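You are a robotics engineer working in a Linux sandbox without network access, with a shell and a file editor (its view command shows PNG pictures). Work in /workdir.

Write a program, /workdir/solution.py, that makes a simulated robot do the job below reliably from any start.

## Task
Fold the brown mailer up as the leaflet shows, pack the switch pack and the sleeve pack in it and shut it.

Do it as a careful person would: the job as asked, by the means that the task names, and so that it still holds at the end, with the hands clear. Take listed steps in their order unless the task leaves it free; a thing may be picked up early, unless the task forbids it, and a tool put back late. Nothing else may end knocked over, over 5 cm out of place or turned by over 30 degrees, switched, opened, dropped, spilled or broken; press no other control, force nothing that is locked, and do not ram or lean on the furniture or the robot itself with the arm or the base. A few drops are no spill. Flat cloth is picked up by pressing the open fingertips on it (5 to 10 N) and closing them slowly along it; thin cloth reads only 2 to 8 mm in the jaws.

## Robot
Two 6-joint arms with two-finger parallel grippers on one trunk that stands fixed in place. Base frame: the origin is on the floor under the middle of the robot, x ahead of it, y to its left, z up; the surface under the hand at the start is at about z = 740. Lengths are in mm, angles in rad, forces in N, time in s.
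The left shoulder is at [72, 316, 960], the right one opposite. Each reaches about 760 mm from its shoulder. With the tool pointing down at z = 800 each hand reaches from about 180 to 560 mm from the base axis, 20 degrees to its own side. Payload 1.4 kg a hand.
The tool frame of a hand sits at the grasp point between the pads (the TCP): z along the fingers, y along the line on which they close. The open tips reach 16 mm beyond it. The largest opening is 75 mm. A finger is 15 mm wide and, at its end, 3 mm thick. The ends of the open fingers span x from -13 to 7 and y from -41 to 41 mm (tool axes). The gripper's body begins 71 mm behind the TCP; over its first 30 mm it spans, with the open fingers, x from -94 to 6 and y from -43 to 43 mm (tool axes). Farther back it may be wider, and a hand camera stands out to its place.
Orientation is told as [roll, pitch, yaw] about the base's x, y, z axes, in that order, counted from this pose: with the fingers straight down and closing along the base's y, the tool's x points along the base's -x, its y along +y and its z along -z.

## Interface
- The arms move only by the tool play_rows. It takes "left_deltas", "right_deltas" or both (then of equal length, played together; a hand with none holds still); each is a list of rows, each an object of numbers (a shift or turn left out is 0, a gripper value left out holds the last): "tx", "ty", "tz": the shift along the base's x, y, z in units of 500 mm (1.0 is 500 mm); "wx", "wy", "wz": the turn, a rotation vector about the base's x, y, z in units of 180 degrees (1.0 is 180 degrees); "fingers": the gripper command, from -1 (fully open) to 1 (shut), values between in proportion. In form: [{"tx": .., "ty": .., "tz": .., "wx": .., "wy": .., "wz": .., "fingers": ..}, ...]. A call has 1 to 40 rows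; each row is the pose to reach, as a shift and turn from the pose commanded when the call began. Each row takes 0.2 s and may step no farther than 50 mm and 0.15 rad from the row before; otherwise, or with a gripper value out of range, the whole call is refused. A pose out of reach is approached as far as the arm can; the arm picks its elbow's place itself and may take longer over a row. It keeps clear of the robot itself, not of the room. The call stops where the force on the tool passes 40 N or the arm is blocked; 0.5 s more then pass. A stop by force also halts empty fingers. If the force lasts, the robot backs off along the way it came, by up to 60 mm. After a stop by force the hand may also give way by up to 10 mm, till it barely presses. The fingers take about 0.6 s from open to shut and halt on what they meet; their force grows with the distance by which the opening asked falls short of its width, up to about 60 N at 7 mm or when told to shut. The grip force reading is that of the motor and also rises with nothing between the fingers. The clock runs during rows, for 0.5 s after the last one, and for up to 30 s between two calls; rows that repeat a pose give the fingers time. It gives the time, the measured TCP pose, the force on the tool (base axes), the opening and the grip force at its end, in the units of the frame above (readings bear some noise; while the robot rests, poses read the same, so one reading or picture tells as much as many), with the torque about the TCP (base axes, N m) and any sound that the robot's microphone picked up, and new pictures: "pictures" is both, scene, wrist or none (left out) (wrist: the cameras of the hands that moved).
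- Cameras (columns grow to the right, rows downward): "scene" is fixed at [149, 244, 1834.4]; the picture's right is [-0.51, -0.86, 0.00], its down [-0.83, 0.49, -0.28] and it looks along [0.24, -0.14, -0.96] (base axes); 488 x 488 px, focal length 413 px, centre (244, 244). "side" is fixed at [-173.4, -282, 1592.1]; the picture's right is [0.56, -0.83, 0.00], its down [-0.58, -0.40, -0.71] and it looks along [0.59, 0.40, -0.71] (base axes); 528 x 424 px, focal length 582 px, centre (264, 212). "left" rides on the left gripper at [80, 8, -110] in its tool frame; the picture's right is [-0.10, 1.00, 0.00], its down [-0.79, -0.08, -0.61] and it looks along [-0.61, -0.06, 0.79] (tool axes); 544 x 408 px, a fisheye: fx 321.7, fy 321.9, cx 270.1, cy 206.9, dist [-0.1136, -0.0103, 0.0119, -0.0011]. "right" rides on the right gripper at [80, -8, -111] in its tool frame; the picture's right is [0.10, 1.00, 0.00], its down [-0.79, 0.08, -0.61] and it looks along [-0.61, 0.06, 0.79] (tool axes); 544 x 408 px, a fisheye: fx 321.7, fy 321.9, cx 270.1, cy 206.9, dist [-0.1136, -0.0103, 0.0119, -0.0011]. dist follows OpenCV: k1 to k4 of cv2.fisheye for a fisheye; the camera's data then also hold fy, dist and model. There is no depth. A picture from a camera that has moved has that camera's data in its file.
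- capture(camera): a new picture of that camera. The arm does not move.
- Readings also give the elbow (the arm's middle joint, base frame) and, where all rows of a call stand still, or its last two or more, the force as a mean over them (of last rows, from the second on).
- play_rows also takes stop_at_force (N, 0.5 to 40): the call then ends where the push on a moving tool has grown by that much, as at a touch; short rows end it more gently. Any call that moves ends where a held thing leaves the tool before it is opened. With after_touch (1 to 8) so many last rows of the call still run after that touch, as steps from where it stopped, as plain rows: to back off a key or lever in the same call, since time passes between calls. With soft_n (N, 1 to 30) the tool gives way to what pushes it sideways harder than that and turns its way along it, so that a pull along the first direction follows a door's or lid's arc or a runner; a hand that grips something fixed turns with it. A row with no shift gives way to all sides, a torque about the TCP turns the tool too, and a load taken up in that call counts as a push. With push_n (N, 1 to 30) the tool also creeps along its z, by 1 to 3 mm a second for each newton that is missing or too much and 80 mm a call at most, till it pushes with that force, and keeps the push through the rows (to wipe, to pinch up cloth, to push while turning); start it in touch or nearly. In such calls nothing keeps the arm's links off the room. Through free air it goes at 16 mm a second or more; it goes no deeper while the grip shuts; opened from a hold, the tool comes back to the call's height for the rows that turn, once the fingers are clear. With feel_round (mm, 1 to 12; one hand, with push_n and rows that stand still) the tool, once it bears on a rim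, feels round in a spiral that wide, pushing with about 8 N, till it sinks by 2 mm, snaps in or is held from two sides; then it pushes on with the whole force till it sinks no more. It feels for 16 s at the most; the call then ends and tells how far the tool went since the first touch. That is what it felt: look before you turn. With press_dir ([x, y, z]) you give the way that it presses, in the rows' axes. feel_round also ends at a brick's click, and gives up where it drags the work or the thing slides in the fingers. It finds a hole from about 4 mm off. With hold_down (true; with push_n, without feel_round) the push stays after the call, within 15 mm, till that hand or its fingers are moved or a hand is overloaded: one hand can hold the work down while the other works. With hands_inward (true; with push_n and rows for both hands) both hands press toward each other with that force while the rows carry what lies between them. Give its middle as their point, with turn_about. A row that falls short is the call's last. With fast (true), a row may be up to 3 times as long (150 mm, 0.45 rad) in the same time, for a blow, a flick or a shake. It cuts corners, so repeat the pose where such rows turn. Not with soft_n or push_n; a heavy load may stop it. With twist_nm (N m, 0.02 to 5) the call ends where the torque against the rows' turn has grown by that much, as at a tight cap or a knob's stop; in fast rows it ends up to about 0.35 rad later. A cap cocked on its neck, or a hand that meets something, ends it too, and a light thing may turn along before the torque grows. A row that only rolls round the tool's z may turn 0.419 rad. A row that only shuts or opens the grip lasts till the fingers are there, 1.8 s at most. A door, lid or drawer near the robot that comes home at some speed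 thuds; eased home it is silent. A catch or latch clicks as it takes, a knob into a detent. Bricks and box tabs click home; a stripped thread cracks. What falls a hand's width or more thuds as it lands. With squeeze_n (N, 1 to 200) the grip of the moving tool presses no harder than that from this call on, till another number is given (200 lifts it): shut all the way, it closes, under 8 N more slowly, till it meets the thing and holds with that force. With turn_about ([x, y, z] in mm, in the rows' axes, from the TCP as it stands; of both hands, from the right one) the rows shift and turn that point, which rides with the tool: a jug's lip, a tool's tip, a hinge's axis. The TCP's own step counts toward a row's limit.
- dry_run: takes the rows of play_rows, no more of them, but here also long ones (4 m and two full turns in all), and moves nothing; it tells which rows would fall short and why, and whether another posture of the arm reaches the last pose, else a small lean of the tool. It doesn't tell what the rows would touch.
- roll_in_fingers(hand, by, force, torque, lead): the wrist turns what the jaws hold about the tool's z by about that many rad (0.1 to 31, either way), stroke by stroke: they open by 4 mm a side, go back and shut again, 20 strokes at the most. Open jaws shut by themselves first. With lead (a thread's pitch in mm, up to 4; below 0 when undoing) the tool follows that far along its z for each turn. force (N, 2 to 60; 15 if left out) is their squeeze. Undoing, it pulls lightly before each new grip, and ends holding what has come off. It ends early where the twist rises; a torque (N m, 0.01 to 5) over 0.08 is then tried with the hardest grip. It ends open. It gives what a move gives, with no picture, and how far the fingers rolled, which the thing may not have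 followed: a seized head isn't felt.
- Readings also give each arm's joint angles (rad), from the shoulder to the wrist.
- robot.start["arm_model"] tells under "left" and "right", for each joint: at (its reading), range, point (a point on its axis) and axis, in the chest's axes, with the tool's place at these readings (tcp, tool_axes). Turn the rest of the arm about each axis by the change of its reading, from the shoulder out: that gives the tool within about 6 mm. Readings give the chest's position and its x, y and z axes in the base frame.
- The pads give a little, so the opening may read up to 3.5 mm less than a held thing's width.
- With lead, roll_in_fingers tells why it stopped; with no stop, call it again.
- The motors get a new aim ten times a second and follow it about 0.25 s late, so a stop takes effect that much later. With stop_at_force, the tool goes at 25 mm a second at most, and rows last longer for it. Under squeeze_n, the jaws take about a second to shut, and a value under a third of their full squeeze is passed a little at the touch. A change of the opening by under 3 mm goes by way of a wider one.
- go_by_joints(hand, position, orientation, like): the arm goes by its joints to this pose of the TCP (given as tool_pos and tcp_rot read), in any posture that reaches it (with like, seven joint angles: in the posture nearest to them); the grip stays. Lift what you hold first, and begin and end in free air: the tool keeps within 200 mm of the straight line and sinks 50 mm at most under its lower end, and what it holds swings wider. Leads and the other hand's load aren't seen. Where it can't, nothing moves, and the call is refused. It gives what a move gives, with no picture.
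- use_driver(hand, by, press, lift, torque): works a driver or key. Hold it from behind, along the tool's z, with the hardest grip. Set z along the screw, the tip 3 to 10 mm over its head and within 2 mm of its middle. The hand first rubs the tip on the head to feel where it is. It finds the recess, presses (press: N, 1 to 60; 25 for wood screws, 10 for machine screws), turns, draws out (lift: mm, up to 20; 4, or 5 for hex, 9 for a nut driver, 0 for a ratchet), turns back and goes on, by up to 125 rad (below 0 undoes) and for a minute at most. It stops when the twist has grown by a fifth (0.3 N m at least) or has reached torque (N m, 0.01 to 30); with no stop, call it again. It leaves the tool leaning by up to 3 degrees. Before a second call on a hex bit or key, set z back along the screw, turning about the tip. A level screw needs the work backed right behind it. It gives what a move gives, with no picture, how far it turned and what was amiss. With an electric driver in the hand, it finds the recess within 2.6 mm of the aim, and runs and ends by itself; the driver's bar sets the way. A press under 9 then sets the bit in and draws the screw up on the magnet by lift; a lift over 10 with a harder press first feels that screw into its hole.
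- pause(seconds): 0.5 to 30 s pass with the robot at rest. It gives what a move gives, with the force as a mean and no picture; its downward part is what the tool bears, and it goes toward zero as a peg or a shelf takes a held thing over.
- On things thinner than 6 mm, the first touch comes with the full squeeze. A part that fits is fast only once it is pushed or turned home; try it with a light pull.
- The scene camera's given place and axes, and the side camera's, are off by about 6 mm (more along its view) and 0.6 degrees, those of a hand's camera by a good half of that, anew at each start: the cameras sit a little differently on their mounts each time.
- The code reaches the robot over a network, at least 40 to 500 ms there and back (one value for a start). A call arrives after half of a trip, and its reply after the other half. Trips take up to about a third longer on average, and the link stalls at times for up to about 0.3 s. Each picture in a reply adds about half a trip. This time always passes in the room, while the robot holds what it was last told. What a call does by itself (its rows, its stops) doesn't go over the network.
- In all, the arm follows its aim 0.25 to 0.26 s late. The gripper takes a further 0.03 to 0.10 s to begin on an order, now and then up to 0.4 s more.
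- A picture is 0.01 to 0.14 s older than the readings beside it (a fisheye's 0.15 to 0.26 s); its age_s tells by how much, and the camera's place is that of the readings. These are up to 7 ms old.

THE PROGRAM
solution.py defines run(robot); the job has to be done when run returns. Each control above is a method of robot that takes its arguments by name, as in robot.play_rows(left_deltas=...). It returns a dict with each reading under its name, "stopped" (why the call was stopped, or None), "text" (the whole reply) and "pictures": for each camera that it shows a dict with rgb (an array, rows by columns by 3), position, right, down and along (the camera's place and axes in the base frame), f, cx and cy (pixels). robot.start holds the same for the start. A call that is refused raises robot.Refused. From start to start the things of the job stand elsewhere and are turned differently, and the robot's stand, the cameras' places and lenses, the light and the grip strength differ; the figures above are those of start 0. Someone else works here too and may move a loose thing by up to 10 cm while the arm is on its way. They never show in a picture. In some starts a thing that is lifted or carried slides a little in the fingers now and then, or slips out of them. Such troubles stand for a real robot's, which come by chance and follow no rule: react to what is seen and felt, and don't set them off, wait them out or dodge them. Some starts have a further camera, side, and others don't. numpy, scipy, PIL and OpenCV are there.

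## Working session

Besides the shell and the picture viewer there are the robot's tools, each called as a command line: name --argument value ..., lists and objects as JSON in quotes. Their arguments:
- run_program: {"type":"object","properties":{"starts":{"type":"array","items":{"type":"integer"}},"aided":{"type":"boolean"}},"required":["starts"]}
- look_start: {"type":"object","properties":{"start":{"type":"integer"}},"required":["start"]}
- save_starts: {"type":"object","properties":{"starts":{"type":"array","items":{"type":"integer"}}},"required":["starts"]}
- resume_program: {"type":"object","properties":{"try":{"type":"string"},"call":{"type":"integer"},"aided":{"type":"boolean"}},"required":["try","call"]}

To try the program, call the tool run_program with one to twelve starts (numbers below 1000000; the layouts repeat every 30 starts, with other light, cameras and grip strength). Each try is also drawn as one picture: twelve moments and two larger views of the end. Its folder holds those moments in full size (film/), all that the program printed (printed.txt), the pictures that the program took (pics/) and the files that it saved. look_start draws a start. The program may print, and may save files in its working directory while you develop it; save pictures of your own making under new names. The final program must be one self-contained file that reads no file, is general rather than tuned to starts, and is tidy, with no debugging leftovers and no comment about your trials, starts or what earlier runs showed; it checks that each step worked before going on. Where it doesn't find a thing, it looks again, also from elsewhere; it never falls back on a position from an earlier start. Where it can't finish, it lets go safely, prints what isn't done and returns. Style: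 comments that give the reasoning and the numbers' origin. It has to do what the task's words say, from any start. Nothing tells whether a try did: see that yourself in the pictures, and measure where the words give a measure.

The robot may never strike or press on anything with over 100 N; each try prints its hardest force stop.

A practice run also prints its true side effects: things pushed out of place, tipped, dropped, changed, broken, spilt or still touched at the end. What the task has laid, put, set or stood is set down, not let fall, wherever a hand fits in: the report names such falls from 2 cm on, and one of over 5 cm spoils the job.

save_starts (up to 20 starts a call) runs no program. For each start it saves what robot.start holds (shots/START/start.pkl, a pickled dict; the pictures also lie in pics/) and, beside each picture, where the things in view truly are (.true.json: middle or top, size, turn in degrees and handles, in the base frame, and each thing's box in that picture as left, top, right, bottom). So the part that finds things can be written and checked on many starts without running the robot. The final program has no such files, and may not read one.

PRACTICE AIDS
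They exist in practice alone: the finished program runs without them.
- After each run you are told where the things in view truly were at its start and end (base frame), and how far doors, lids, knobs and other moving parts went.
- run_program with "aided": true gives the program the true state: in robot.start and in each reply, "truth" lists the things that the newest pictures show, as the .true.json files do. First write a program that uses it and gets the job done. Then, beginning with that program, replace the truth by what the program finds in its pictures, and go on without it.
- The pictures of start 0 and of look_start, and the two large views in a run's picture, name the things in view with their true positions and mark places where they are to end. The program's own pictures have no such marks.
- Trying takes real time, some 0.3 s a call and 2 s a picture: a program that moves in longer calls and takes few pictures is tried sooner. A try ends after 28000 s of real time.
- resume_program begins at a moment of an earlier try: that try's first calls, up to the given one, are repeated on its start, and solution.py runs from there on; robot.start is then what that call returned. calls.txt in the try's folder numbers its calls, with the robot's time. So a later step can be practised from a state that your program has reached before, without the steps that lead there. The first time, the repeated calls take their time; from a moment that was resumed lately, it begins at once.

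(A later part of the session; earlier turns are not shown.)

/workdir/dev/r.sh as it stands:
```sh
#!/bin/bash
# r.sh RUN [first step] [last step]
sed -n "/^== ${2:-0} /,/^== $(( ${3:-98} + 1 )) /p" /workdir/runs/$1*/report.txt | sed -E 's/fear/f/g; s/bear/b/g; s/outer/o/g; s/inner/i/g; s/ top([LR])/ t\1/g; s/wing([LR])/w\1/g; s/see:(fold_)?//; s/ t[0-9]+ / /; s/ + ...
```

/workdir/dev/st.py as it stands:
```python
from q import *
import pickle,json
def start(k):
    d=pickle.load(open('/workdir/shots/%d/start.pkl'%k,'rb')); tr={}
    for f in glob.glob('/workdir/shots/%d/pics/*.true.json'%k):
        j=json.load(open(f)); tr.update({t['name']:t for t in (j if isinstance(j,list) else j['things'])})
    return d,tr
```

```bash
cd /workdir; grep -E "^(50[3-9]|510) " runs/080_start54/joints.txt | awk -F'|' '{print $1,$6,$7,$8}'; for s in 079_start3{7,2,4,6,9} 079_start4{6,8} 080_start{40,44,52,53,54,57}; do grep 'tuck_in L' runs/$s/report.txt | head -2 | sed 's/.* m(/m(/; s/op.*)//' | tr '\n' ' '; echo; done; bash dev/r.sh 080_start45 3 3 | cut -c1-150;  bash dev/r.sh 080_start47 3 3 | cut -c1-150; grep -h 'see:pry' runs/079*/report.txt | sed 's/.*e([^)]*)//' | grep -o 'bearL=[0-9/]*\|fearR=[0-9/]*' | tr '\n' ' '
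```

```text
506 l  3   F   0.00   0.00   0.00   felt  -2.70   0.40  -0.30   miss   1.46  -1.25   2.04 
507 r 31   F   0.00   0.00   0.00   felt  -7.10  -3.60   1.10   miss   1.97   1.75   2.83 
509 r  2   F   0.00   0.00   0.00   felt   0.40  -0.90  -1.00   miss   4.56  -1.66  -0.43 
510 r  3   F   0.00   0.00   0.00   felt   7.70   3.20  -2.40   miss   2.68   0.67  -3.26 
510 l  3   F   0.00   0.00   0.00   felt   0.30  -0.60  -0.60   miss   1.78  -1.31   2.33 
m(0,0,0)  tuck=114 m(0,0,3)  lid=70 tuck=108 
m(0,-1,0)  tuck=116 m(1,-1,-1)  lid=71 tuck=112 
m(-2,-3,1)  lid=50 tuck=120 m(1,-3,4)  lid=67 
m(1,-2,4)  lid=49 tuck=118 m(3,-6,4)  lid=67 
m(-1,-2,4)  lid=48 tuck=115 m(-2,-2,0)  lid=72 tuck=112 
m(0,-1,0)  lid=48 tuck=116 m(2,-2,2)  lid=69 
m(-3,0,-1)  tuck=114 m(-2,-4,1)  lid=69 
m(-2,-1,0)  lid=49 tuck=114 m(0,-3,2)  lid=69 
m(1,-1,2)  lid=49 tuck=113 m(1,0,0)  lid=71 tuck=107 
m(0,-3,2)  lid=50 tuck=119 m(0,-4,3)  lid=68 tuck=115 
m(-1,0,1)  lid=50 tuck=118 m(2,0,3)  lid=67 
m(0,-4,5)  lid=49 tuck=116 m(-1,-5,3)  lid=68 tuck=111 
m(-2,-3,1)  tuck=116 m(-2,-4,1)  lid=71 tuck=112 
== 3 lay the switch pack aside
!!    # 51 stopped in row 1 (right hand): the held thing left the tool; the commanded pose is now the measured one
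!! lay the switch pack aside: stopped in row 1 (right hand): the held thing left the tool; the commanded pose is now the measured one
57 recover 0.96 379,162,78 e(5,-0,-0)  sw(358,-109,749),0
!! locate carrier switch pack 58
71 end 379,162,78 e(5,-0,-0) 
ck 72 t134
== 4 lay the sleeve pack aside
== 3 lay the switch pack aside
!!    # 55 stopped in row 9 (right hand): the held thing left the tool; the commanded pose is now the measured one
!! lay the switch pack aside: stopped in row 9 (right hand): the held thing left the tool; the commanded pose is now the measured one
61 recover 0.99 474,-44,43 e(-7,2,1)  sw(396,-331,749),0
!! locate carrier switch pack 62
78 end 474,-44,43 e(-7,2,1) 
ck 79 t160
== 4 lay the sleeve pack aside
bearL=14 bearL=40 fearR=37 bearL=13 bearL=39 fearR=37 fearR=91/87 fearR=91/87 bearL=37 fearR=37/40 bearL=36 fearR=38/44 bearL=36 fearR=38 bearL=14 bearL=39 fearR=37 bearL=14 bearL=39/41 fearR=38/30 bearL=32 fearR=37/42 
```

```bash
cd /workdir/dev; python3 mock.py 13 v | grep -v 'at wish' | tail -9 | cut -c1-200
```

```text
   lay the switch pack aside [459.  46. -47.] t70 cpu1 d0 [ 384. -263.]
   lay the sleeve pack aside [459.  46. -47.] t70 cpu0 d0 [370. 447.]
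   fold the back wall [405.  35.  15.] t203 cpu3 d4 
   lift the front wall [434.  58.   3.] t263 cpu4 d1 
   fold the front wall [448.  19.  10.] t337 cpu1 d1 
   fold the left ears [405.  42.   0.] t413 cpu2 d1 
   fold the right ears [405.  42.   0.] t480 cpu1 d0 
  !! fold the right side wall the hands reach no flat part of the blank [405.  42.   0.] ['bring', 'bring', 'drag', 'drag', 'pair_of_strokes']
   edge 245 near 755  t483 cpu 16
```

```bash
cd /workdir; ls; wc -l src/*.py; cat src/h_fold.py
```

```text
__pycache__
dev
pics
runs
shots
solution.py
src
start0
   136 src/a_kin.py
   118 src/b_model.py
   335 src/c_world.py
   130 src/c_x_things.py
   397 src/d_rig.py
   296 src/e_bench.py
    95 src/f_setup.py
   182 src/g_packs.py
   495 src/h_fold.py
  2184 total


class Folder(Packer):
    """The folds. A crease springs back to 0.6 of the most that it was bent, and gets that far only if it is held
    for some 15 s. So every right angle is made by bending to about 150 degrees and waiting."""
    CREEP = 20

    # Lifting flat card off the table

    def pry_way(self, arm, x, y, radius, duck=0):
        """No finger gets under flat card. So the inner face of one open finger presses on the flap's edge, towards
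        its crease at (x, y), and lifts it by friction: under 4 N the edge slips off, at 6 N it snaps away.
        As it rises, the hand leans back by `duck` degrees, away from the lid's wing."""
        g = arm.sign
        inward, R = -g * Y, turn(g * X, -5) @ aim(-g * 90, 0, g * 90)

        def at(angle, more=0, push=4.2, lift=0.3):
            c, s, steep = np.cos(rad(angle)), np.sin(rad(angle)), rad(max(angle - 22, 0))
            force = push * (inward * np.cos(steep) - Z * np.sin(steep)) + lift * (s * inward + c * Z)
            point = (x, g * y, 0) + (radius + more) * (s * Z - c * inward) - HALF * inward
            leaning = turn(Y, -np.interp(angle, (20, 56), (0, duck))) @ R
            return dict(to=self.put(point, leaning, low_corner(R, 50)), force=self.along(*force))
        return [at(20, 14, 0, 0), at(0, 5, 0, 0), at(0, 5, 0, -2.5), at(0, 0, 4, -2.5), dict(at(0, lift=-1.5), rows=3),
                *map(at, range(4, 77, 4)), at(68, 14, 0, 0)]

    def pry(self, arm, name, crease, least):
        """Pry till the flap stays up by at least this angle; each partial lift makes the next one easier."""
        w = self.world
        for _ in range(4):
            if w[name] >= least:
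                return
            self.approach(arm, name, lambda: self.pry_way(arm, *crease)[0]["to"], 50, (0, 0, -12))
            self.see(2, cameras=(arm.hand,))
            self.unsure = (name,)
            self.move(arm, *self.pry_way(arm, *crease))
            arm.task = None
            self.see(2, cameras=(arm.hand,), **{name: (least, 15)})
        if w[name] < least:
            raise Trouble("the flap does not come up")

    # Front and back wall

    def edge_grip(self, arm, F, u, v, slant, flip):
        """The jaws on the panel with the frame F at (u, v), coming in from the arm's side, `slant` degrees askew."""
        z = np.array([arm.sign * np.cos(rad(slant)), -np.sign(v) * np.sin(rad(slant)), 0])
        R = np.c_[np.cross(Z, z), Z, z]
        return F @ hand_at((-arm.sign * u, v, 0), R * [-1, -1, 1] if R[1, 0] * v * flip > 0 else R)

    def wall_way(self, arm, name):
        """A wall is stiffer than the blank is heavy, so it is twisted up by its ear while the hand presses down
        through it. To keep the wrist in its range the ear is bent along, and over the first 45 degrees the blank
        slides round. Gives the panels and the tool pose, each as a function of the wall's angle."""
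        slant, flip, u, ear_angles, slide = {("back", "L"): (36, 1, 120, (56, 25, 0, -23), (5, 5, -20)),
                                             ("front", "R"): (40, -1, 112, (42, 35, 0, -22), (5, -15, -12)),
                                             ("front", "L"): (36, 1, 120, (10, 8, 0, -22), (0, 0, 0))}[name, arm.tag]
        w, ear, start, first = self.world, name[0] + "ear" + arm.tag, self.place(), self.world[name]
        folds = {n: w[n] for n in NAMES[1:]}

        def panels(angle):
            x, y, heading = start + np.multiply(slide, max(0, min(angle, 45) - first) / 45)
            return frames(pose(turn(Z, heading - 90), (x, y, TABLE + HALF)),
                          {**folds, name: angle, ear: np.interp(angle, (0, 45, 90, 147), ear_angles)})
        return panels, lambda angle: self.edge_grip(arm, panels(angle)[ear], u, 94.5 if name == "back" else -94.5, slant, flip)

    def fold_wall(self, arm, name, wish, top):
        """Twist a wall to `top`. Bent to its limit and held there, it then stays anywhere from 72 to 88 degrees."""
        w, other, ear = self.world, self.other(arm), name[0] + "ear" + arm.tag
        crease, lying, full = (82 if name == "back" else -82, 90, 52.3), w[name] < 35, top > 140
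        if not lying and not full:
            return
        panels, tool = self.wall_way(arm, name)
        angles = [a for a in (20, 45, 70, 100, 125) if w[name] < a < top] + [w[name], top]
        self.bring(np.add(wish, (0, 0, -20 * min(w[name] / 45, 1) * (name == "back"))),
                   poses_of(arm, [tool(w[name]) @ pose(None, -50 * Z), *map(tool, angles),
                                  *self.pry_way(arm, *crease)[:lying * 30:11]]) + poses_of(other, [self.flap_pose(other)]),
                   [apply(F, OUTLINES[n]) for a in angles for n, F in panels(a).items()])
        self.hold_flap(other)
        if w[name] < 15:
            self.pry(arm, ear, crease, 30)
        else:
            self.see(2)
        first, (panels, tool) = w[name], self.wall_way(arm, name)
        self.approach(arm, "ear", lambda: tool(first), 44 if lying and name == "back" else 31)
        # The jaws narrow once the ear is between them, or the lower finger would meet the table.
        self.move(arm, tool(first) @ pose(None, -20 * Z), dict(open=18, rows=2), tool(first), speed=50)
        self.pinch(arm)
        arm.way_out, self.unsure = (30, (0, 0, -45)), (name, ear)
        if lying:
            self.watch(other)
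        last = 73 if full else 60
        try:
            self.move(arm, *[dict(to=tool(a), force=-min(9, 2 + a / 12) * Z) for a in np.linspace(first, top, 14)])
            if arm.opening < 0.6:
                raise Trouble("the ear slipped out of the jaws")
            if full:
                # The crease takes 0.8 N m, under which the wrist gives way by 5 degrees: ask for that much more.
                arm.trim[3:] = np.clip(arm.shortfall()[3:], -0.11, 0.11)
                self.move(arm, dict(force=-10 * Z, rows=2))
                self.wait(1.5 * self.CREEP)
                arm.trim[3:] = 0
            self.move(arm, *[dict(to=tool(a), force=-(a - last + 10) / 9 * Z) for a in np.linspace(top, last, 10)])
        finally:
            M = panels(last)["floor"]
            w.expect(x=(M[0, 3], 10), y=(M[1, 3], 10), yaw=(deg(np.arctan2(M[1, 0], M[0, 0])), 6),
                     **{name: (75 if full else 54, 5), ear: (0 if full else 15, 10)})
        self.watch(arm)
        # The gripper's body bends the wing back a little on its way.
        self.see(**{"wingL": (-12, 8)} if name == "back" else {})
        if w[name] < (66 if full else 38):
            raise Trouble(f"the {name} wall stays at {w[name]:.0f} degrees")

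    # Ears and wings

    def sweep_way(self, arm, name):
        """A shut fingertip pushes an ear or a wing round its crease. Gives the ways there and back."""
        g, w = arm.sign, self.world
        # Where it pushes, how far round, and the hand's yaw, lean and spin at first and at last.
        u, v, top, early, late = {"bear": (126, 82, 150, (-85, 50, 90), (-20, 48, 35)),
                                  "fear": (126, -82, 150, (-55, 32, 60), (-75, 30, 60)),
                                  "wing": (118, 162, 158, (-75, 65, 90), (-20, 65, 50))}[name[:4]]

        def at(angle, beyond=0, off=5, push=False):
            F, turned = w.panels(**{name: angle})[name], np.clip((angle - 20) / 80, 0, 1)
            R = self.bench()[:3, :3] @ aim(*(early + turned * np.subtract(late, early)) * (g, 1, g))
            force = 0.8 + (name[:4] == "wing") * max(angle - 110, 0) / 25
            return dict(to=hand_at(apply(F, (-g * (u + beyond), v, -off)), R), force=push * force * F[:3, 2])
        first = w[name]
        return ([at(first, 46 * (first < 40), 26), at(first, 1, 26), *[at(a, push=True) for a in np.linspace(first, top, 12)],
                 dict(at(top, push=True), rows=2)], [at(120), at(95), at(70), at(60, 8, 20)])

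    def sweep(self, arm, name, wait):
        there, back = self.sweep_way(arm, name)
        self.approach(arm, name, lambda: there[0]["to"], 0, (0, 0, 0))
        arm.way_out, self.unsure = (0, (0, 0, -50)), (name,)
        self.move(arm, *there, speed=70)
        self.wait(wait)
        self.move(arm, *back, speed=100)
        arm.task = None
        self.world.expect(**{name: (86, 6)})

    def fold_ears(self, arm):
        """An ear's lower edge would dig into the side flap if its wall stood upright, so the other hand holds
        the front wall at 75 degrees; the lid's weight does that for the back wall."""
        w, other, ears = self.world, self.other(arm), ("bear" + arm.tag, "fear" + arm.tag)
        self.bring((412, 3, 0), [p for ear in ears for p in poses_of(arm, self.sweep_way(arm, ear)[0][::3])]
                   + poses_of(other, [self.front_pose(other)]))
        self.watch(arm)
        self.hold_front(other, 75)
        self.see(3, cameras=(arm.hand,))
        for ear in ears:
            if w[ear] < 60:
                self.sweep(arm, ear, 0.6 * self.CREEP)
        self.watch(arm)
        w.loosen(back=4)
        self.see(2, ears, (arm.hand,))
        if min(w[ear] for ear in ears) < 60:
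            raise Trouble("an ear still stands out")

    # Side walls

    def ear_pose(self, arm, angle):
        w, ear = self.world, "bear" + arm.tag
        fold = w.panels(back=angle)[ear] @ inv(w.panels(back=90, **{ear: 90})[ear])
        return fold @ self.put((25, arm.sign * 90, 36), aim(0, 44))

    def right_back(self, arm):
        """Pull the back wall upright by its ear: the ear's corner would jam the side wall's fold below 85 degrees."""
        w = self.world
        self.approach(arm, "back ear", lambda: self.ear_pose(arm, w["back"]), 30, (0, 0, -45))
        self.move(arm, self.ear_pose(arm, w["back"]), speed=50)
        self.pinch(arm)
        self.move(arm, *[self.ear_pose(arm, a) for a in np.linspace(w["back"], 91, 4)],
                  dict(force=self.along(-1.5, 0, -4), rows=3))
        self.watch(arm)
        self.see(2, cameras=(arm.hand,), back=(88, 4))

    def roll_stop(self, arm, y, height, opening, tilt=0, force=(0, 0)):
        """The inner finger's tip at this place across the box; the outer finger is `opening` farther out."""
        g = arm.sign
        return dict(to=self.put((-7, g * y, height), turn(X, -g * tilt) @ aim(0, 31), TIP - g * opening / 2 * Y),
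                    open=opening, force=self.along(0, g * force[0], force[1]))

    def roll_way(self, arm):
        """The shut fingers slip under the pried flap and raise it. They open as they go, so that the outer finger
        keeps the outer wall upright while the inner one curls the inner wall over the ears and down."""
        at = functools.partial(self.roll_stop, arm)

        def raised(angle, tilt, opening=0, radius=100):
            c, s = np.cos(rad(angle)), np.sin(rad(angle))
            return at(93.2 + radius * c + 4 * s, HALF + radius * s, opening, tilt)

        def astride(angle):
            a, tilt = rad(angle - 3), min(104 - angle, 50)
            return at(93.2 + 53 * (np.cos(a) - np.cos(rad(tilt))), HALF + 53 * (np.sin(a) + np.sin(rad(tilt))), 53, tilt)
        outer = self.world["outer" + arm.tag]
        if outer > 30:      # it has sprung open again and hovers over the ears: take it between the open fingers
            way = [astride(a) for a in np.linspace(max(outer - 12, 36), 90, 7)]
            return [dict(way[0], to=way[0]["to"] @ pose(None, -60 * Z)), *way, at(48, 55, 56), at(51, 45, 56),
                    at(56, 35, 54), at(62, 30, 48)]
        return [at(240, 22, 0, 50), at(228, 8, 0, 50), at(202, 8, 0, 50), raised(15, 50, 0, 105), raised(30, 45),
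                *[raised(45 + 50 * s, 38 * (1 - s), 75 * s) for s in np.linspace(0, 1, 11)],
                at(66, 96, 75), at(52, 80, 75), at(49, 64, 75), at(51, 45, 69), at(56, 35, 58), at(62, 30, 48)]

    def latch(self, arm):
        """The tabs meet the floor 17 degrees short of upright and would wedge there, so the walls are pinched
        together low down. A light grip then lets the inner wall be stroked down into the slots."""
        at = functools.partial(self.roll_stop, arm)
        if arm.miss()[2] > 14:
            raise Trouble("the inner wall does not go down")
        self.move(arm, at(64, 20, 40, force=(1, -2)), at(65, 13, 36, force=(1, -2)), dict(at(65, 13, 36, force=(1, -2)), rows=4),
                  at(74, 13, 22), at(80, 13, 15), at(89, 13, 0), dict(rows=4), speed=40)
        if not 6 < arm.opening < 12:
            raise Trouble(f"the side wall is {arm.opening} mm thick")
        self.move(arm, dict(open=0, rows=5), dict(force=-12 * Z, rows=4), squeeze_n=4)
        self.move(arm, dict(open=0, force=-8 * Z, rows=4), squeeze_n=200)
        # Stiff jaws don't ease off by themselves. Set a little apart and canted, they press as lightly, with the
        # inner finger's tip alone.
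        for tilt in (-8.5, -10.5):
            if "click" not in self.heard:
                self.move(arm, dict(at(85, 13, 12, -2), rows=4), at(85, 20, 12, -2), dict(at(85, 20, 12, tilt), rows=4),
                          at(85, 20, 12, tilt, (0, -8)), dict(at(85, 9, 12, tilt, (0, -8)), speed=20),
                          dict(force=-12 * Z, rows=3), at(85, 10, 12, -2))

    def seat(self, arm):
        """Press on the side wall's top till its tabs have clicked and are right home."""
        for x, force in ((-15, 18), (-25, 22), (-5, 26)):
            top = self.press_pose((x, arm.sign * 89.5, 63), aim(0, 31), 0)
            self.approach(arm, "top", lambda: top, 0, top[2, :3] * 18)
            self.move(arm, shifted(top, 7 * Z))
            self.settle(arm)
            self.move(arm, top, dict(force=-force * Z, rows=8), dict(force=-force * Z, rows=3), speed=30)
            self.release(arm)
            if "click" in self.heard:
                return
        raise Trouble("the tabs do not click home")

    def fold_side(self, arm):
        w, other, t = self.world, self.other(arm), arm.tag
        crease = -7, 157.6, 63, 22
        home = {part + t: (angle, 0.3) for part, angle in dict(fear=90, bear=90, outer=90, top=86, inner=94).items()}
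        walled = other.tag in self.latched
        self.bring((405, 0, 0), poses_of(arm, self.pry_way(arm, *crease)[::11] + self.roll_way(arm)[1::3])
                   + (self.side_hold(other) if walled else poses_of(other, [self.front_pose(other)])),
                   by=other if walled else None)
        self.watch(arm)
        if 30 < w["outer" + t] < 80 and not walled:
            self.right_back(other)
        self.hold_side(other, 12) if walled else self.hold_front(other, 89)
        self.see(3, cameras=(arm.hand,))
        if w["outer" + t] <= 30:
            self.pry(arm, "top" + t, crease, 11 - max(w["outer" + t], 0))
            if w["back"] < (84 if walled else 89):
                self.right_back(arm)
        if w["outer" + t] < 80:
            self.approach(arm, "side flap's edge", lambda: self.roll_way(arm)[0]["to"], self.roll_way(arm)[0]["open"], (0, 0, 0))
            self.heard, self.unsure, arm.way_out = "", ("side" + t,), (30, (-18, 0, -72))
            self.move(arm, *self.roll_way(arm), speed=60)
            w.expect(**home)
            self.latch(arm)
            self.watch(arm)
            self.see(3, () if "click" in self.heard else self.unsure, ("scene", arm.hand))
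        if w["outer" + t] < 80:
            raise Trouble("the side wall springs open")
        self.unsure = ("side" + t,)
        self.seat(arm)
        w.expect(**home)
        self.latched += t

    # The lid's flaps

    def tuck_pose(self, arm, angle, lid):
        return self.edge_grip(arm, self.world.panels(tuck=angle, lid=lid)["tuck"], 56, 252, 40, -1)

    def fold_tuck(self, arm):
        """Twist the tuck flap over. The lid is bent back meanwhile, which spares the wrist a quarter of the turn."""
        w, other = self.world, self.other(arm)

        def way():
            return [dict(to=self.tuck_pose(arm, a, -a / 4.4), force=self.along(min(a / 15, 4), 0, -2))
                    for a in np.linspace(w["tuck"], 115, 12)]

        def grip():
            return self.tuck_pose(arm, w["tuck"], w["lid"])
        if w["tuck"] > 45:
            return
        self.bring((395, 0, -12), poses_of(arm, [grip() @ pose(None, -45 * Z), *way()[::-2]]) + self.side_hold(other),
                   [self.card(lid=-15)], by=other)
        self.watch(arm)
        self.hold_side(other, 12)
        self.see(3)
        self.approach(arm, "tuck flap", grip, 34, (0, 0, -48))
        self.move(arm, grip(), speed=50)
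        self.pinch(arm)
        self.unsure = ("tuck",)
        self.move(arm, *way())
        self.wait(self.CREEP)
        self.move(arm, *[self.tuck_pose(arm, *angles) for angles in ((95, -15), (80, -8), (62, -3))], speed=60)
        w.expect(tuck=(60, 7), lid=(-3, 4))
        self.watch(arm)
        self.see(2, ("tuck",))
        if w["tuck"] <= 45:
            raise Trouble(f"the tuck flap stays at {w['tuck']:.0f} degrees")

    def fold_wing(self, arm):
        """A wing has to stay at 87 degrees or so, else it lands on the side wall."""
        w, other, name = self.world, self.other(arm), "wing" + arm.tag
        self.bring((408, 0, 0), poses_of(arm, self.sweep_way(arm, name)[0][::3]) + self.side_hold(other), by=other)
        self.watch(arm)
        self.hold_side(other)
        self.see(3)
        for _ in range(2):
            self.sweep(arm, name, self.CREEP)
            self.watch(arm)
            self.see(2, (name,))
            if w[name] > 84:
                return
        if w[name] < 78:
            raise Trouble(f"the wing stays at {w[name]:.0f} degrees")

    # The lid

    def ridge_stop(self, arm, angle, force=0.0):
        """A shut finger laid across the ridge between the lid and the tuck flap, its tip 22 mm beyond it."""
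        g, tilt = arm.sign, np.interp(angle, (0, 22), (38, 58))
        ridge = apply(inv(self.bench()) @ self.world.panels(lid=angle, back=91)["lid"], (-g * 4, 227, -2))
        point = ridge + turn(Y, -max(tilt, angle)) @ (-22 * Z) + turn(Y, -tilt) @ (4 * X)
        R = turn(Y, -tilt) @ aim(-g * 90, 18)
        return dict(to=self.put(point, R, TIP + 4 * X), force=self.along(-force / 5 * (angle < 40), 0, -force))

    def crease_lid(self, arm):
        """Bend the lid over from its ridge; the push is straight down, so the box needs no holding.
        It goes as far as the tuck flap lets it before that lands on the front wall."""
        w = self.world

        def way():
            first = w["lid"] + w["back"] - 91
            return [self.ridge_stop(arm, first)] + [self.ridge_stop(arm, a, min(5, 1 + a / 5))
                                                    for a in (5, 15, 25, 35, 45, 55, 65, 73, 80) if a > first]
        if w["lid"] > 40:
            return
        self.bring((408, 0, 0), poses_of(arm, way()) + self.closing_poses(arm), by=self.other(arm))
        self.watch(self.other(arm), arm)
        self.see(3)
        self.approach(arm, "lid", lambda: way()[0]["to"], 0, way()[0]["to"][:3, :3].T @ self.along(12, 0, 14))
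        self.unsure = ("lid",)
        self.move(arm, *way(), speed=40)
        self.wait(self.CREEP)
        self.move(arm, *[self.ridge_stop(arm, *stop) for stop in ((72, 3), (62, 1), (50, 0), (40, 0))], speed=60)
        w.expect(lid=(49, 8), back=(91, 1))
        w.loosen(tuck=6)
        self.watch(arm)
        self.see(6, ("lid",))
        if w["lid"] <= 40:
            raise Trouble(f"the lid stays at {w['lid']:.0f} degrees")

    def wedge_stop(self, arm, lid, tuck, on, opening=None, tilt=None, force=(0, 0)):
        """The open hand astride the ridge, one finger at the lid and one at the tuck flap. The finger `on` that
        panel touches it; with no opening and tilt given, both touch."""
        g, F = arm.sign, self.world.panels(lid=lid, tuck=tuck)
        points = {name: apply(inv(self.bench()) @ F[name], (-g * 8, v, -2)) for name, v in (("lid", 189), ("tuck", 263.5))}
        span = points["lid"] - points["tuck"]
        opening = min(np.linalg.norm(span), 75) if opening is None else opening
        R = turn(Y, -(deg(np.arctan2(span[2], span[0])) if tilt is None else tilt)) @ aim(-g * 90, 36)
        side = np.sign(R[0, 1]) * (1 if on == "lid" else -1)
        return dict(to=self.put(points[on], R, TIP + (4, side * opening / 2, 0)), open=opening,
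                    force=self.along(force[0], 0, force[1]))

    def closing_way(self, arm):
        """One finger bends the tuck flap under till it lies on the wings. The jaws then keep it there and take the
        lid down till the flap's edge is behind the front wall. Last, the other finger presses the lid home."""
        lid, tuck, at = self.world["lid"], self.world["tuck"], functools.partial(self.wedge_stop, arm)
        lid = max(lid, 45)
        return ([at(lid, tuck - 25, "tuck", 60, 45)]
                + [at(lid - (a - tuck) / 15, a, "tuck", 60, 45, ((a - tuck) / 25, 0)) for a in np.linspace(tuck, 118, 7)],
                [at(lid - 2, 116, "tuck", 56, force=(2.4, 0)), dict(at(lid - 1, 114, "tuck", force=(2, 0)), rows=4),
                 at(60, 114, "tuck", force=(1.8, -1)), at(69, 114, "tuck", force=(1.2, -2))],
                [at(70, 100, "lid", 52, 18, (0, -2)), at(76, 100, "lid", 56, 8, (0, -3))],
                [at(84, 100, "lid", 56, -6, (0, -7)), at(92, 100, "lid", 56, -10, (0, -12))])

    def backstop_pose(self, arm, gap=0, height=0):
        """An open hand set on the table so that one finger stands just behind the back wall, past its middle."""
        return self.press_pose((110 + gap, -arm.sign * 45, height), aim(-arm.sign * 90, 42), 56)

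    def closing_poses(self, arm):
        other = self.other(arm)
        return (poses_of(arm, [part[k] for part in self.closing_way(arm) for k in (0, -1)])
                + poses_of(other, [self.backstop_pose(other, 20, 20)]))

    def tuck_in(self, arm):
        other = self.other(arm)
        self.watch(arm, opening=60)
        self.approach(other, "backstop", lambda: self.backstop_pose(other, 20, 20), 56, (0, 0, 0))
        other.way_out = 56, other.goal[:3, :3].T @ self.along(15, other.sign * 40, 25)
        self.move(other, self.backstop_pose(other, 7, 7), speed=50)
        self.settle(other)
        self.move(other, self.backstop_pose(other, 0, 5), self.backstop_pose(other), dict(force=-7 * Z), speed=30)
        *ways, press = self.closing_way(arm)
        self.approach(arm, "lid", lambda: ways[0][0]["to"], 60, (0, 0, 0))
        arm.way_out = 60, press[-1]["to"][2, :3] * 70
        self.settle(arm, within=2)
        for stops in ways:
            self.move(arm, *stops, speed=40)
        self.world.expect(lid=(82, 5), tuck=(97, 5))
        self.rest(other)

    def shut_lid(self, arm):
        w, self.unsure = self.world, ("closure",)
        if w["lid"] < 72 or w["tuck"] < 75:
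            self.tuck_in(arm)
        else:
            self.approach(arm, "lid", lambda: self.closing_way(arm)[-1][0]["to"], 56, (-24, 0, -32))
        self.move(arm, *self.closing_way(arm)[-1], speed=40)
        self.wait(self.CREEP)
        w.expect(lid=(90, 4), tuck=(89, 3))
        self.watch(arm, self.other(arm))
        self.see(6, self.unsure, ("scene", *HANDS))
        if w["lid"] > 72:       # the last few degrees show only from the side
            self.watch(arm, self.other(arm), level=True)
            self.see(lid=(89, 5), tuck=(91, 2))
        if w["lid"] + w["back"] < 176 or w["tuck"] < 80:
            raise Trouble(f"the lid stays at {w['lid']:.0f} degrees and its flap at {w['tuck']:.0f}")

    # Steps and their failure

    def attempt(self, what, step, *args):
        """Do a step. Each step starts from what is seen and raises Trouble unless it sees or feels that it worked."""
        for tries in range(4):
            try:
                if tries:
                    self.recover()
                self.unsure = ()
                if self.measured == len(self.arms):
                    self.mind_packs()
                return step(*args)
            except (Trouble, self.robot.Refused) as trouble:
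                print(f"{what}: {trouble}")
        raise Trouble(what)

    def with_both(self, action):
        """Each arm does this, the one that holds the box down last. If the first is hemmed in, it waits its turn."""
        first, second = sorted(self.arms.values(), key=lambda arm: np.linalg.norm(arm.force))
        try:
            action(first)
        except Trouble:
            action(second)
            action(first)
        else:
            action(second)

    def recover(self):
        """Let go, stand back and look at everything anew."""
        self.with_both(self.release)
        if self.measured < len(self.arms):
            return
        self.with_both(self.watch)
        self.world.loosen(**{name: 5 for name in ("front", "back", "lid") if self.world[name] > 20})
        self.see(8, doubt=self.unsure)

    def steps(self):
        """The job in the leaflet's order. A wall's wished place is where the wrist has most room for its twist.
        The right wrist can lift the front wall off the table but not bend it fully, so the left one takes over."""
        L, R = self.left, self.right
        return [("find the things", self.survey),
                *[(f"measure the {arm.hand} arm", self.calibrate, arm) for arm in (L, R)],
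                *[(f"lay the {name} aside", self.lay_aside, name) for name in PACKS],
                ("fold the back wall", self.fold_wall, L, "back", (400, 30, 35), 152),
                ("lift the front wall", self.fold_wall, R, "front", (430, 15, 18), 105),
                ("fold the front wall", self.fold_wall, L, "front", (428, 4, 7), 151),
                *[(f"fold the {arm.hand} ears", self.fold_ears, arm) for arm in (L, R)],
                *[(f"fold the {arm.hand} side wall", self.fold_side, arm) for arm in (R, L)],
                ("pack the switch pack", self.pack, "switch pack", 3),
                ("pack the sleeve pack", self.pack, "sleeve pack", 21),
                ("fold the tuck flap", self.fold_tuck, L),
                *[(f"fold the {arm.hand} wing", self.fold_wing, arm) for arm in (L, R)],
                ("crease the lid", self.crease_lid, L),
                ("shut the lid", self.shut_lid, L)]

    def work(self):
        steps = self.steps()
        try:
            while steps:
                self.attempt(*steps[0])
                steps.pop(0)
            print("The mailer is folded, packed and shut.")
        except Trouble:
            print("Not done:", "; ".join(step[0] for step in steps))
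        for action in (self.release, self.rest):
            try:
                self.with_both(action)
            except (Trouble, self.robot.Refused) as trouble:
                print(f"clear the hands: {trouble}")


def run(robot):
    Folder(robot).work()
```

```bash
cd /workdir; cat src/d_rig.py
```

```text
class Trouble(Exception):
    """A step did not work."""


# Boxes round the upper arm, the forearm and the two wrist links: link, lower corner, upper corner.
ARM_BOXES = ((1, (-40, -45, -40), (40, 45, 305)), (2, (-40, -40, 20), (280, 40, 100)),
             (3, (-32, -33, -32), (105, 33, 94)), (4, (-32, -32, -32), (70, 32, 40)))


def lattice(low, high, step=1e9):
    """Points all through a box, its corners at least."""
    axes = [np.linspace(a, b, 2 + int((b - a) / step)) for a, b in zip(low, high)]
    return np.stack(np.meshgrid(*axes, indexing="ij"), -1).reshape(-1, 3)


def arm_solids(links):
    return [apply(links[k], lattice(low, high)) for k, low, high in ARM_BOXES]


def crust(solids):
    """Points on and between the corners of these solids."""
    solids, s = np.array(solids), np.array([0, 0.25, 0.5])[:, None]
    return (solids[:, :, None, None] * s + solids[:, None, :, None] * (1 - s)).reshape(-1, 3)


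def mount_gap(links):
    """How far a hand and wrist stay from the beam that carries the arms (up to x = 160, from z = 830 to 900)."""
    p = crust([*apply(links[-1], hand_solids(0)[10:]), *arm_solids(links)[2:]])
    return np.maximum(p[:, 0] - 160, abs(p[:, 2] - 865) - 35).min()


@functools.lru_cache(None)
def hand_planes(opening):
    planes = [np.unique(ConvexHull(solid).equations.round(4), axis=0) for solid in hand_solids(opening)]
    return np.array([np.resize(p, (10, 4)) for p in planes])


class Arm:
    """One arm: its last readings and the pose that it was last told."""
    load = None     # what it carries: that thing's pose in the tool frame and its half sizes
    task = None     # what it does in touch with something, if anything
    way_out = None  # how it lets go of that: an opening and a shift in the tool's axes
    bound = 525     # how far out to its side any part of it may go; this much it needs to work at all
    doubt = 0.5     # how far a new estimate of the commanded pose is to replace the old one

    def __init__(self, hand, world, start):
        self.hand, self.world = hand, world
        self.sign, self.tag = SIGN[hand], hand[0].upper()
        self.told = read_pose(start, hand)
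        self.lag = np.zeros(6)
        self.trim = np.zeros(6)
        self.force = np.zeros(3)
        self.read(start)
        self.goal = self.now()

    def read(self, reply):
        self.q = read_joints(reply, self.hand)
        self.opening = reply[self.hand + "_opening"]
        self.felt = np.array(reply[self.hand + "_ft_force"], float)

    def strain(self):
        q = joints_for(self.hand, self.told)
        return np.zeros(6) if q is None else q - self.q

    def resync(self):
        """Rows are steps from a commanded pose that no reply tells, and a stop changes it. But a free arm
        trails it only by the friction of its joints, which shows where it is."""
        strain = DRAG * self.lag + SAG * weight_torques(self.hand, chain(self.hand, self.q)) / STIFF
        self.told = between(self.told, chain(self.hand, self.q + strain)[-1], self.doubt)
        self.doubt = max(0.25, self.doubt / (1 + self.doubt))

    def now(self):
        return self.world.tool(self.hand, self.q, self.strain())

    def tip(self):
        return apply(self.now(), TIP)

    def miss(self):
        return self.tip() - apply(self.goal, TIP)

    def shortfall(self):
        return self.posture(self.goal) - self.posture(self.now())

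    def posture(self, T):
        """The true joint angles for a pose at which the arm is or nearly is."""
        q = self.world.true_joints(self.hand, T)
        return self.q + rad(self.world.x[World.AT[self.hand]][:6]) if q is None else q

    def solids(self):
        return list(apply(self.now(), hand_solids(self.opening))) + arm_solids(chain(self.hand, self.q))

    def room(self, T):
        """How far (rad) the joints stay from their ends at this pose; below 0 out of reach."""
        q = self.world.true_joints(self.hand, T)
        if q is None:
            return -1.0
        q = q - rad(self.world.x[World.AT[self.hand]][:6])
        return min((q - LIMITS[:, 0]).min(), (LIMITS[:, 1] - q).min())

    def clearance(self, T, openings, points, table=TABLE):
        """How far the arm at T and its load stay from these points, the table and the robot's own mount."""
        q = self.world.true_joints(self.hand, T)
        if q is None:
            return -99.0
        links = chain(self.hand, q)
        links = T @ inv(links[-1]) @ np.array(links)
        corners = np.array([*apply(T, hand_solids(max(openings))), *arm_solids(links)[:0:-1]])
        gaps = [corners[..., 2].min() - table, self.bound - (self.sign * corners[..., 1]).max(), mount_gap(links)]
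        if gaps[-1] < 60:       # the robot's own check goes by the readings
            gaps.append(mount_gap(chain(self.hand, self.command(T, np.zeros(3)))))
        p = apply(inv(T), points)
        p = p[(abs(p - (7, 0, -92)) < (140, 100, 148)).all(1)]
        for planes in map(hand_planes, openings) if len(p) else ():
            gaps.append((planes[..., :3] @ p.T + planes[..., 3:]).max(1).min())
        high = points[points[:, 2] > TABLE + 50]
        boxes = [(links[k], lower, upper, high) for k, lower, upper in ARM_BOXES[1:] if len(high)]
        if self.load is not None:
            seat, half = self.load
            boxes.append((T @ seat, -half, half, points))
            gaps.append(apply(T @ seat, lattice(-half, half))[:, 2].min() - table)
        for frame, lower, upper, near in boxes:
            p = apply(inv(frame), near)
            gaps.append(np.maximum(lower - p, p - upper).max(1).min())
        return min(gaps)

    def command(self, T, force, lag=0):
        """The joint angles to command so that the tool comes to T and pushes with this force."""
        q = self.world.true_joints(self.hand, T)
        links = chain(self.hand, q)
        J = jacobian(self.hand, links, apply(T, TIP))
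        bend = J @ force / STIFF
        # The robot calls the arm blocked when it trails its command by some 12 cm: push less than that takes.
        bend /= max(1, np.linalg.norm(bend @ J) / 0.1)
        strain = bend + SAG * weight_torques(self.hand, links) / STIFF + DRAG * lag
        return self.world.reading_for(self.hand, q, strain) + strain

    def order(self, T, force):
        """The next row's pose, for the tool to come to T and push with this force."""
        q = self.world.true_joints(self.hand, T)
        if q is None:
            raise Trouble(f"the {self.hand} hand can't reach {T[:3, 3].round()}")
        self.lag = np.clip(self.lag + (q - self.posture(self.goal)) / rad(0.15), -1, 1)
        self.goal, self.force = T, np.array(force, float)
        # The robot won't take a command that lies in its own mount, so there the push is lighter.
        for share in (1, 0.8, 0.6, 0.4, 0.2, 0):
            q = self.command(T, share * self.force, self.lag) + self.trim
            if not self.force.any() or mount_gap(chain(self.hand, q)) > 5:
                break
        inside = np.clip(q, LIMITS[:, 0] + 0.02, LIMITS[:, 1] - 0.02)
        if abs(inside - q).max() > 0.12:
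            raise Trouble(f"the {self.hand} arm can't take the posture {q.round(2)} for {T[:3, 3].round()}")
        return chain(self.hand, inside)[-1]

    def line(self, *stops, speed=80.0):
        """Rows (pose, force, opening) that take the fingertip straight from stop to stop at this speed (mm/s)."""
        rows, A, before = [], self.goal @ pose(None, TIP), self.force
        for stop in stops:
            stop = stop if isinstance(stop, dict) else {"to": stop}
            B = stop["to"] @ pose(None, TIP) if "to" in stop else A
            force = np.array(stop.get("force", (0, 0, 0)), float)
            step = stop.get("speed", speed) * 0.2
            n = int(np.ceil(max(stop.get("rows", 1), np.linalg.norm(B[:3, 3] - A[:3, 3]) / step,
                                np.linalg.norm(rotvec(B[:3, :3] @ A[:3, :3].T)) / 0.11,
                                np.linalg.norm(force - before) / 4)))
            rows += [(between(A, B, k / n) @ pose(None, -TIP), before + (force - before) * k / n, stop.get("open"))
                     for k in range(1, n + 1)]
            A, before = B, force
        return rows


class Rig:
    """The robot, seen through the calibration."""

    def __init__(self, robot):
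        self.robot, self.world = robot, World()
        self.arms = {h: Arm(h, self.world, robot.start) for h in HANDS}
        self.left, self.right = self.arms.values()
        self.fixed = [c for c in ("scene", "side") if c in robot.start["pictures"]]
        self.given_mount = {h: inv(read_pose(robot.start, h)) @ View(h, robot.start["pictures"][h]).given
                            for h in HANDS}
        self.world.mount = dict(self.given_mount)
        self.heard, self.things = "", {}

    def play(self, plans, **options):
        """Play the rows of one arm or of both ({arm: rows}); the shorter plan waits at its end."""
        count = max(len(rows) for rows in plans.values())
        before = {arm: (arm.goal, arm.force, arm.lag) for arm in plans}
        try:
            steps = [{arm: (arm.order(T, force), opening) for arm, plan in plans.items()
                      for T, force, opening in [plan[min(k, len(plan) - 1)]]} for k in range(count)]
        except Trouble:
            for arm in plans:
                arm.goal, arm.force, arm.lag = before[arm]
            raise
        held = {arm: (arm.told, None) for arm in self.arms.values() if arm not in plans}
        for _ in range(4):
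            steps, why = self._play_steps(steps, options)
            if not why:
                return
            # A fingertip that skips on the table trips the force limit for an instant; that drops the
            # commands of both hands. With no load left, the rest of the move is taken up again.
            # So it is when a flap that was only pushed along gets away from the fingers.
            harmless = "limit" in why or "left the tool" in why and all(arm.load is None for arm in plans)
            if not harmless or max(np.linalg.norm(arm.felt) for arm in self.arms.values()) > 25:
                break
            steps = [{**{arm: (arm.told, None) for arm in plans}, **held}] + [{**held, **step} for step in steps]
        for arm in self.arms.values():
            arm.goal, arm.force, arm.lag, arm.trim = arm.now(), np.zeros(3), np.zeros(6), np.zeros(6)
        raise Trouble(why)

    def _play_steps(self, steps, options):
        """Send the commands in calls of 40 rows; gives those that are left after a stop, and its reason."""
        fine, last = [], {arm: arm.told for arm in steps[0]}
        for step in steps:
            parts = int(np.ceil(max(max(np.linalg.norm(T[:3, 3] - last[a][:3, 3]) / 49, 0.5,
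                                        np.linalg.norm(rotvec(T[:3, :3] @ last[a][:3, :3].T)) / 0.147)
                                    for a, (T, _) in step.items())))
            fine += [{a: (between(last[a], T, j / parts), opening) for a, (T, opening) in step.items()}
                     for j in range(1, parts + 1)]
            last = {a: T for a, (T, _) in step.items()}
        for k in range(0, len(fine), 40):
            why = self._send(fine[k:k + 40], options)
            if why:
                row = re.search(r"row (\d+)", why)
                return fine[k + (max(int(row[1]) - 2, 0) if row else 0):], why
        return [], None

    def _send(self, steps, options):
        call = {}
        for arm in steps[0]:
            rows = call[arm.hand + "_deltas"] = []
            for T, opening in (step[arm] for step in steps):
                change = np.r_[(T[:3, 3] - arm.told[:3, 3]) / 500, rotvec(T[:3, :3] @ arm.told[:3, :3].T) / np.pi]
                rows.append(dict(zip(("tx", "ty", "tz", "wx", "wy", "wz"), map(float, change))))
                if opening is not None:
                    rows[-1]["fingers"] = float(1 - opening / 37.5)
        reply = self.robot.play_rows(**call, **options)
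        self.heard += reply["text"]
        why = reply["stopped"] or next((line for line in reply["text"].split("\n") if "out of reach" in line), None)
        for arm in self.arms.values():
            arm.read(reply)
            if reply["stopped"] or why and arm in steps[-1]:
                arm.told, arm.doubt = read_pose(reply, arm.hand), 0.9
            elif arm in steps[-1]:
                arm.told = steps[-1][arm][0]
        return why

    def move(self, arm, *stops, speed=80.0, **options):
        self.play({arm: arm.line(*stops, speed=speed)}, **options)

    def other(self, arm):
        return self.right if arm is self.left else self.left

    def card(self, **angles):
        """Points all over the mailer, folded as it is but for these creases."""
        return np.concatenate([apply(F, SKIN[name]) for name, F in self.world.panels(**angles).items()])

    def obstacles(self, arm):
        """Points on all that this arm must keep off: the mailer, the other things and the other arm."""
        other = np.unique((crust(self.other(arm).solids()) / 8).round(), axis=0) * 8
        return np.concatenate([self.card(), other, *self.things.values()])

    def route(self, arm, T, opening=None):
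        """Rows to T that keep clear of everything: two trees of postures grow from the ends till they meet."""
        if arm.room(T) < -0.05:
            raise Trouble(f"the {arm.hand} hand can't reach {T[:3, 3].round()}")
        points, ends = self.obstacles(arm), [arm.posture(E) for E in (arm.goal, T)]
        widths = {round(arm.opening), round(arm.opening if opening is None else opening)}
        base = T @ inv(chain(arm.hand, ends[1])[-1])
        tight = [(apply(E, TIP), arm.clearance(E, widths, points)) for E in (arm.goal, T)]
        lever = np.array([400, 350, 350, 250, 200, 130])    # about the mm that the hand goes for each rad

        def far(a, b):
            return np.linalg.norm((a - b) * lever, axis=-1)

        def check(q):
            """The pose, its room, and what that lacks of 20 mm (the arm cuts corners), or less near a tight end."""
            P = base @ chain(arm.hand, q)[-1]
            free = arm.clearance(P, widths, points)
            return P, free, min(20, *(g + 0.12 * np.linalg.norm(apply(P, TIP) - p) for p, g in tight)) - free

        def reach(a, b, slack):
            """The postures on the straight way from a towards b, as far as it is free."""
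            way, free = [a], 0
            while far(way[-1], b) > 0.01:
                q = way[-1] + (b - way[-1]) * min(1, np.clip(free - 10, 12, 45) / far(way[-1], b))
                _, free, lack = check(q)
                if lack > slack:
                    break
                way.append(q)
            return way

        def grow(tree, target, slack):
            nearest = int(far(np.array([path[-1] for path in tree]), target).argmin())
            way = reach(tree[nearest][-1], target, slack)
            tree += [tree[nearest] + [q] for q in way[1:]]
            return tree[-1 if len(way) > 1 else nearest]
        trees, dice = [[[q]] for q in ends], np.random.default_rng(0)
        shifts = np.array([(0, 0, 0), (0, 0, 60), (0, 70, 20), (-60, 0, 30), (-30, 60, 120)]) * (1, SIGN[arm.hand], 1)
        first = [self.world.true_joints(arm.hand, pose(None, d) @ E) for d in shifts for E in (arm.goal, T)]
        for k in range(1200):
            slack = min(2 + k / 40, 11)
            target = first[k] if k < len(first) else None
            if target is None:
                target = (ends[k % 2] + (ends[1 - k % 2] - ends[k % 2]) * dice.random()
                          + dice.normal(0, (0.4, 0.5, 0.5, 0.4, 0.3, 0.3)))
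            if k > 1:
                target = np.clip(target, LIMITS[:, 0] + 0.12, LIMITS[:, 1] - 0.12)
            one = grow(trees[k % 2], target, slack)
            other = grow(trees[1 - k % 2], one[-1], slack)
            if far(one[-1], other[-1]) <= 0.01:
                break
        else:
            raise Trouble(f"the {arm.hand} hand finds no clear way to {T[:3, 3].round()}")
        way = (one + other[-2::-1])[::-1 if k % 2 else 1]
        for _ in range(8 * (len(way) - 2)):
            i, j = sorted(dice.integers(0, len(way) - 1, 2))
            a, b = (way[n] + (way[n + 1] - way[n]) * dice.choice(ways) for n, ways in ((i, (0, 0.5)), (j, (0.5, 1))))
            if i < j and far(reach(a, b, slack / 2)[-1], b) <= 0.01:
                way = way[:i + 1] + [a, b] + way[j + 1:]
                way = way[:1] + [q for p, q in zip(way, way[1:]) if far(p, q) > 0.01]
        # 170 mm/s in the open, and half of that where there is little room.
        rows, step = [], 17
        for a, b in zip(way, way[1:]):
            while far(a, b) > 0.01:
                a = a + (b - a) * min(1, step / far(a, b))
                P, free, _ = check(a)
                rows.append((P, np.zeros(3), opening))
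                step = 34 if free > 35 else 17
        return rows or [(T, np.zeros(3), opening)]

    def travel(self, arm, T, opening=None):
        rows = self.route(arm, T, opening)
        if len(rows) < 3 and opening is not None and abs(opening - arm.opening) > 3:
            rows += rows[-1:] * 2
        elif np.allclose(T, arm.goal, atol=0.1):
            return
        arm.trim = np.zeros(6)
        self.play({arm: rows})
        if len(rows) > 5 and arm.load is None:
            arm.resync()

    def settle(self, *arms, within=1.0):
        """Nudge free arms on till their fingertips are where they should be."""
        for _ in range(3):
            off = [arm for arm in arms if np.linalg.norm(arm.miss()) > within]
            if not off:
                break
            for arm in off:
                short = arm.shortfall()
                lag = np.clip(arm.lag + short / rad(0.15), -1, 1)
                arm.trim = np.clip(arm.trim + short * (0.8 - 0.2 * abs(lag - arm.lag)), -0.02, 0.02)
                arm.lag = lag
            self.play({arm: [(arm.goal, arm.force, None)] for arm in off})

    def wait(self, seconds):
        while seconds > 0:
            self.robot.pause(seconds=min(seconds, 30))
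            seconds -= 30

    def view(self, name):
        view = View(name, self.robot.capture(camera=name)["pictures"][name])
        if name in HANDS:
            arm = self.arms[name]
            q = joints_for(name, view.given @ inv(self.given_mount[name]))
            arm.q = arm.q if q is None else q
            view.joints, view.strain = arm.q, arm.strain()
        view.T = self.world.camera(view)
        for arm in self.arms.values():
            if arm.hand == name:
                view.hide(self.world.mount[name], hand_solids(arm.opening)[:11], 5)
            else:
                view.hide(view.T, arm.solids(), 6 if name in HANDS else 3)
        return view

    def look(self, *cameras, **options):
        self.views = [self.view(name) for name in cameras]
        return self.world.fit(self.views, **options)


def aim(yaw=0.0, lean=0.0, spin=0.0):
    """The tool's axes: spun about the fingers, which then lean so that they point towards `yaw`."""
    return turn(Z, yaw) @ turn(Y, -lean) @ turn(Z, spin) @ DOWN


def hand_at(point, R, at=TIP):
    """The tool pose with these axes that has its point `at` on `point`."""
    return pose(R, np.array(point, float) - R @ at)


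def low_corner(R, opening):
    """The point of the fingertips that meets a level surface first."""
    corners = np.array([(x, y * (opening / 2 + 2), 16) for x in (-5, 6) for y in (1, -1)])
    height = corners @ R[2]
    return corners[height < height.min() + 0.3].mean(0)
```

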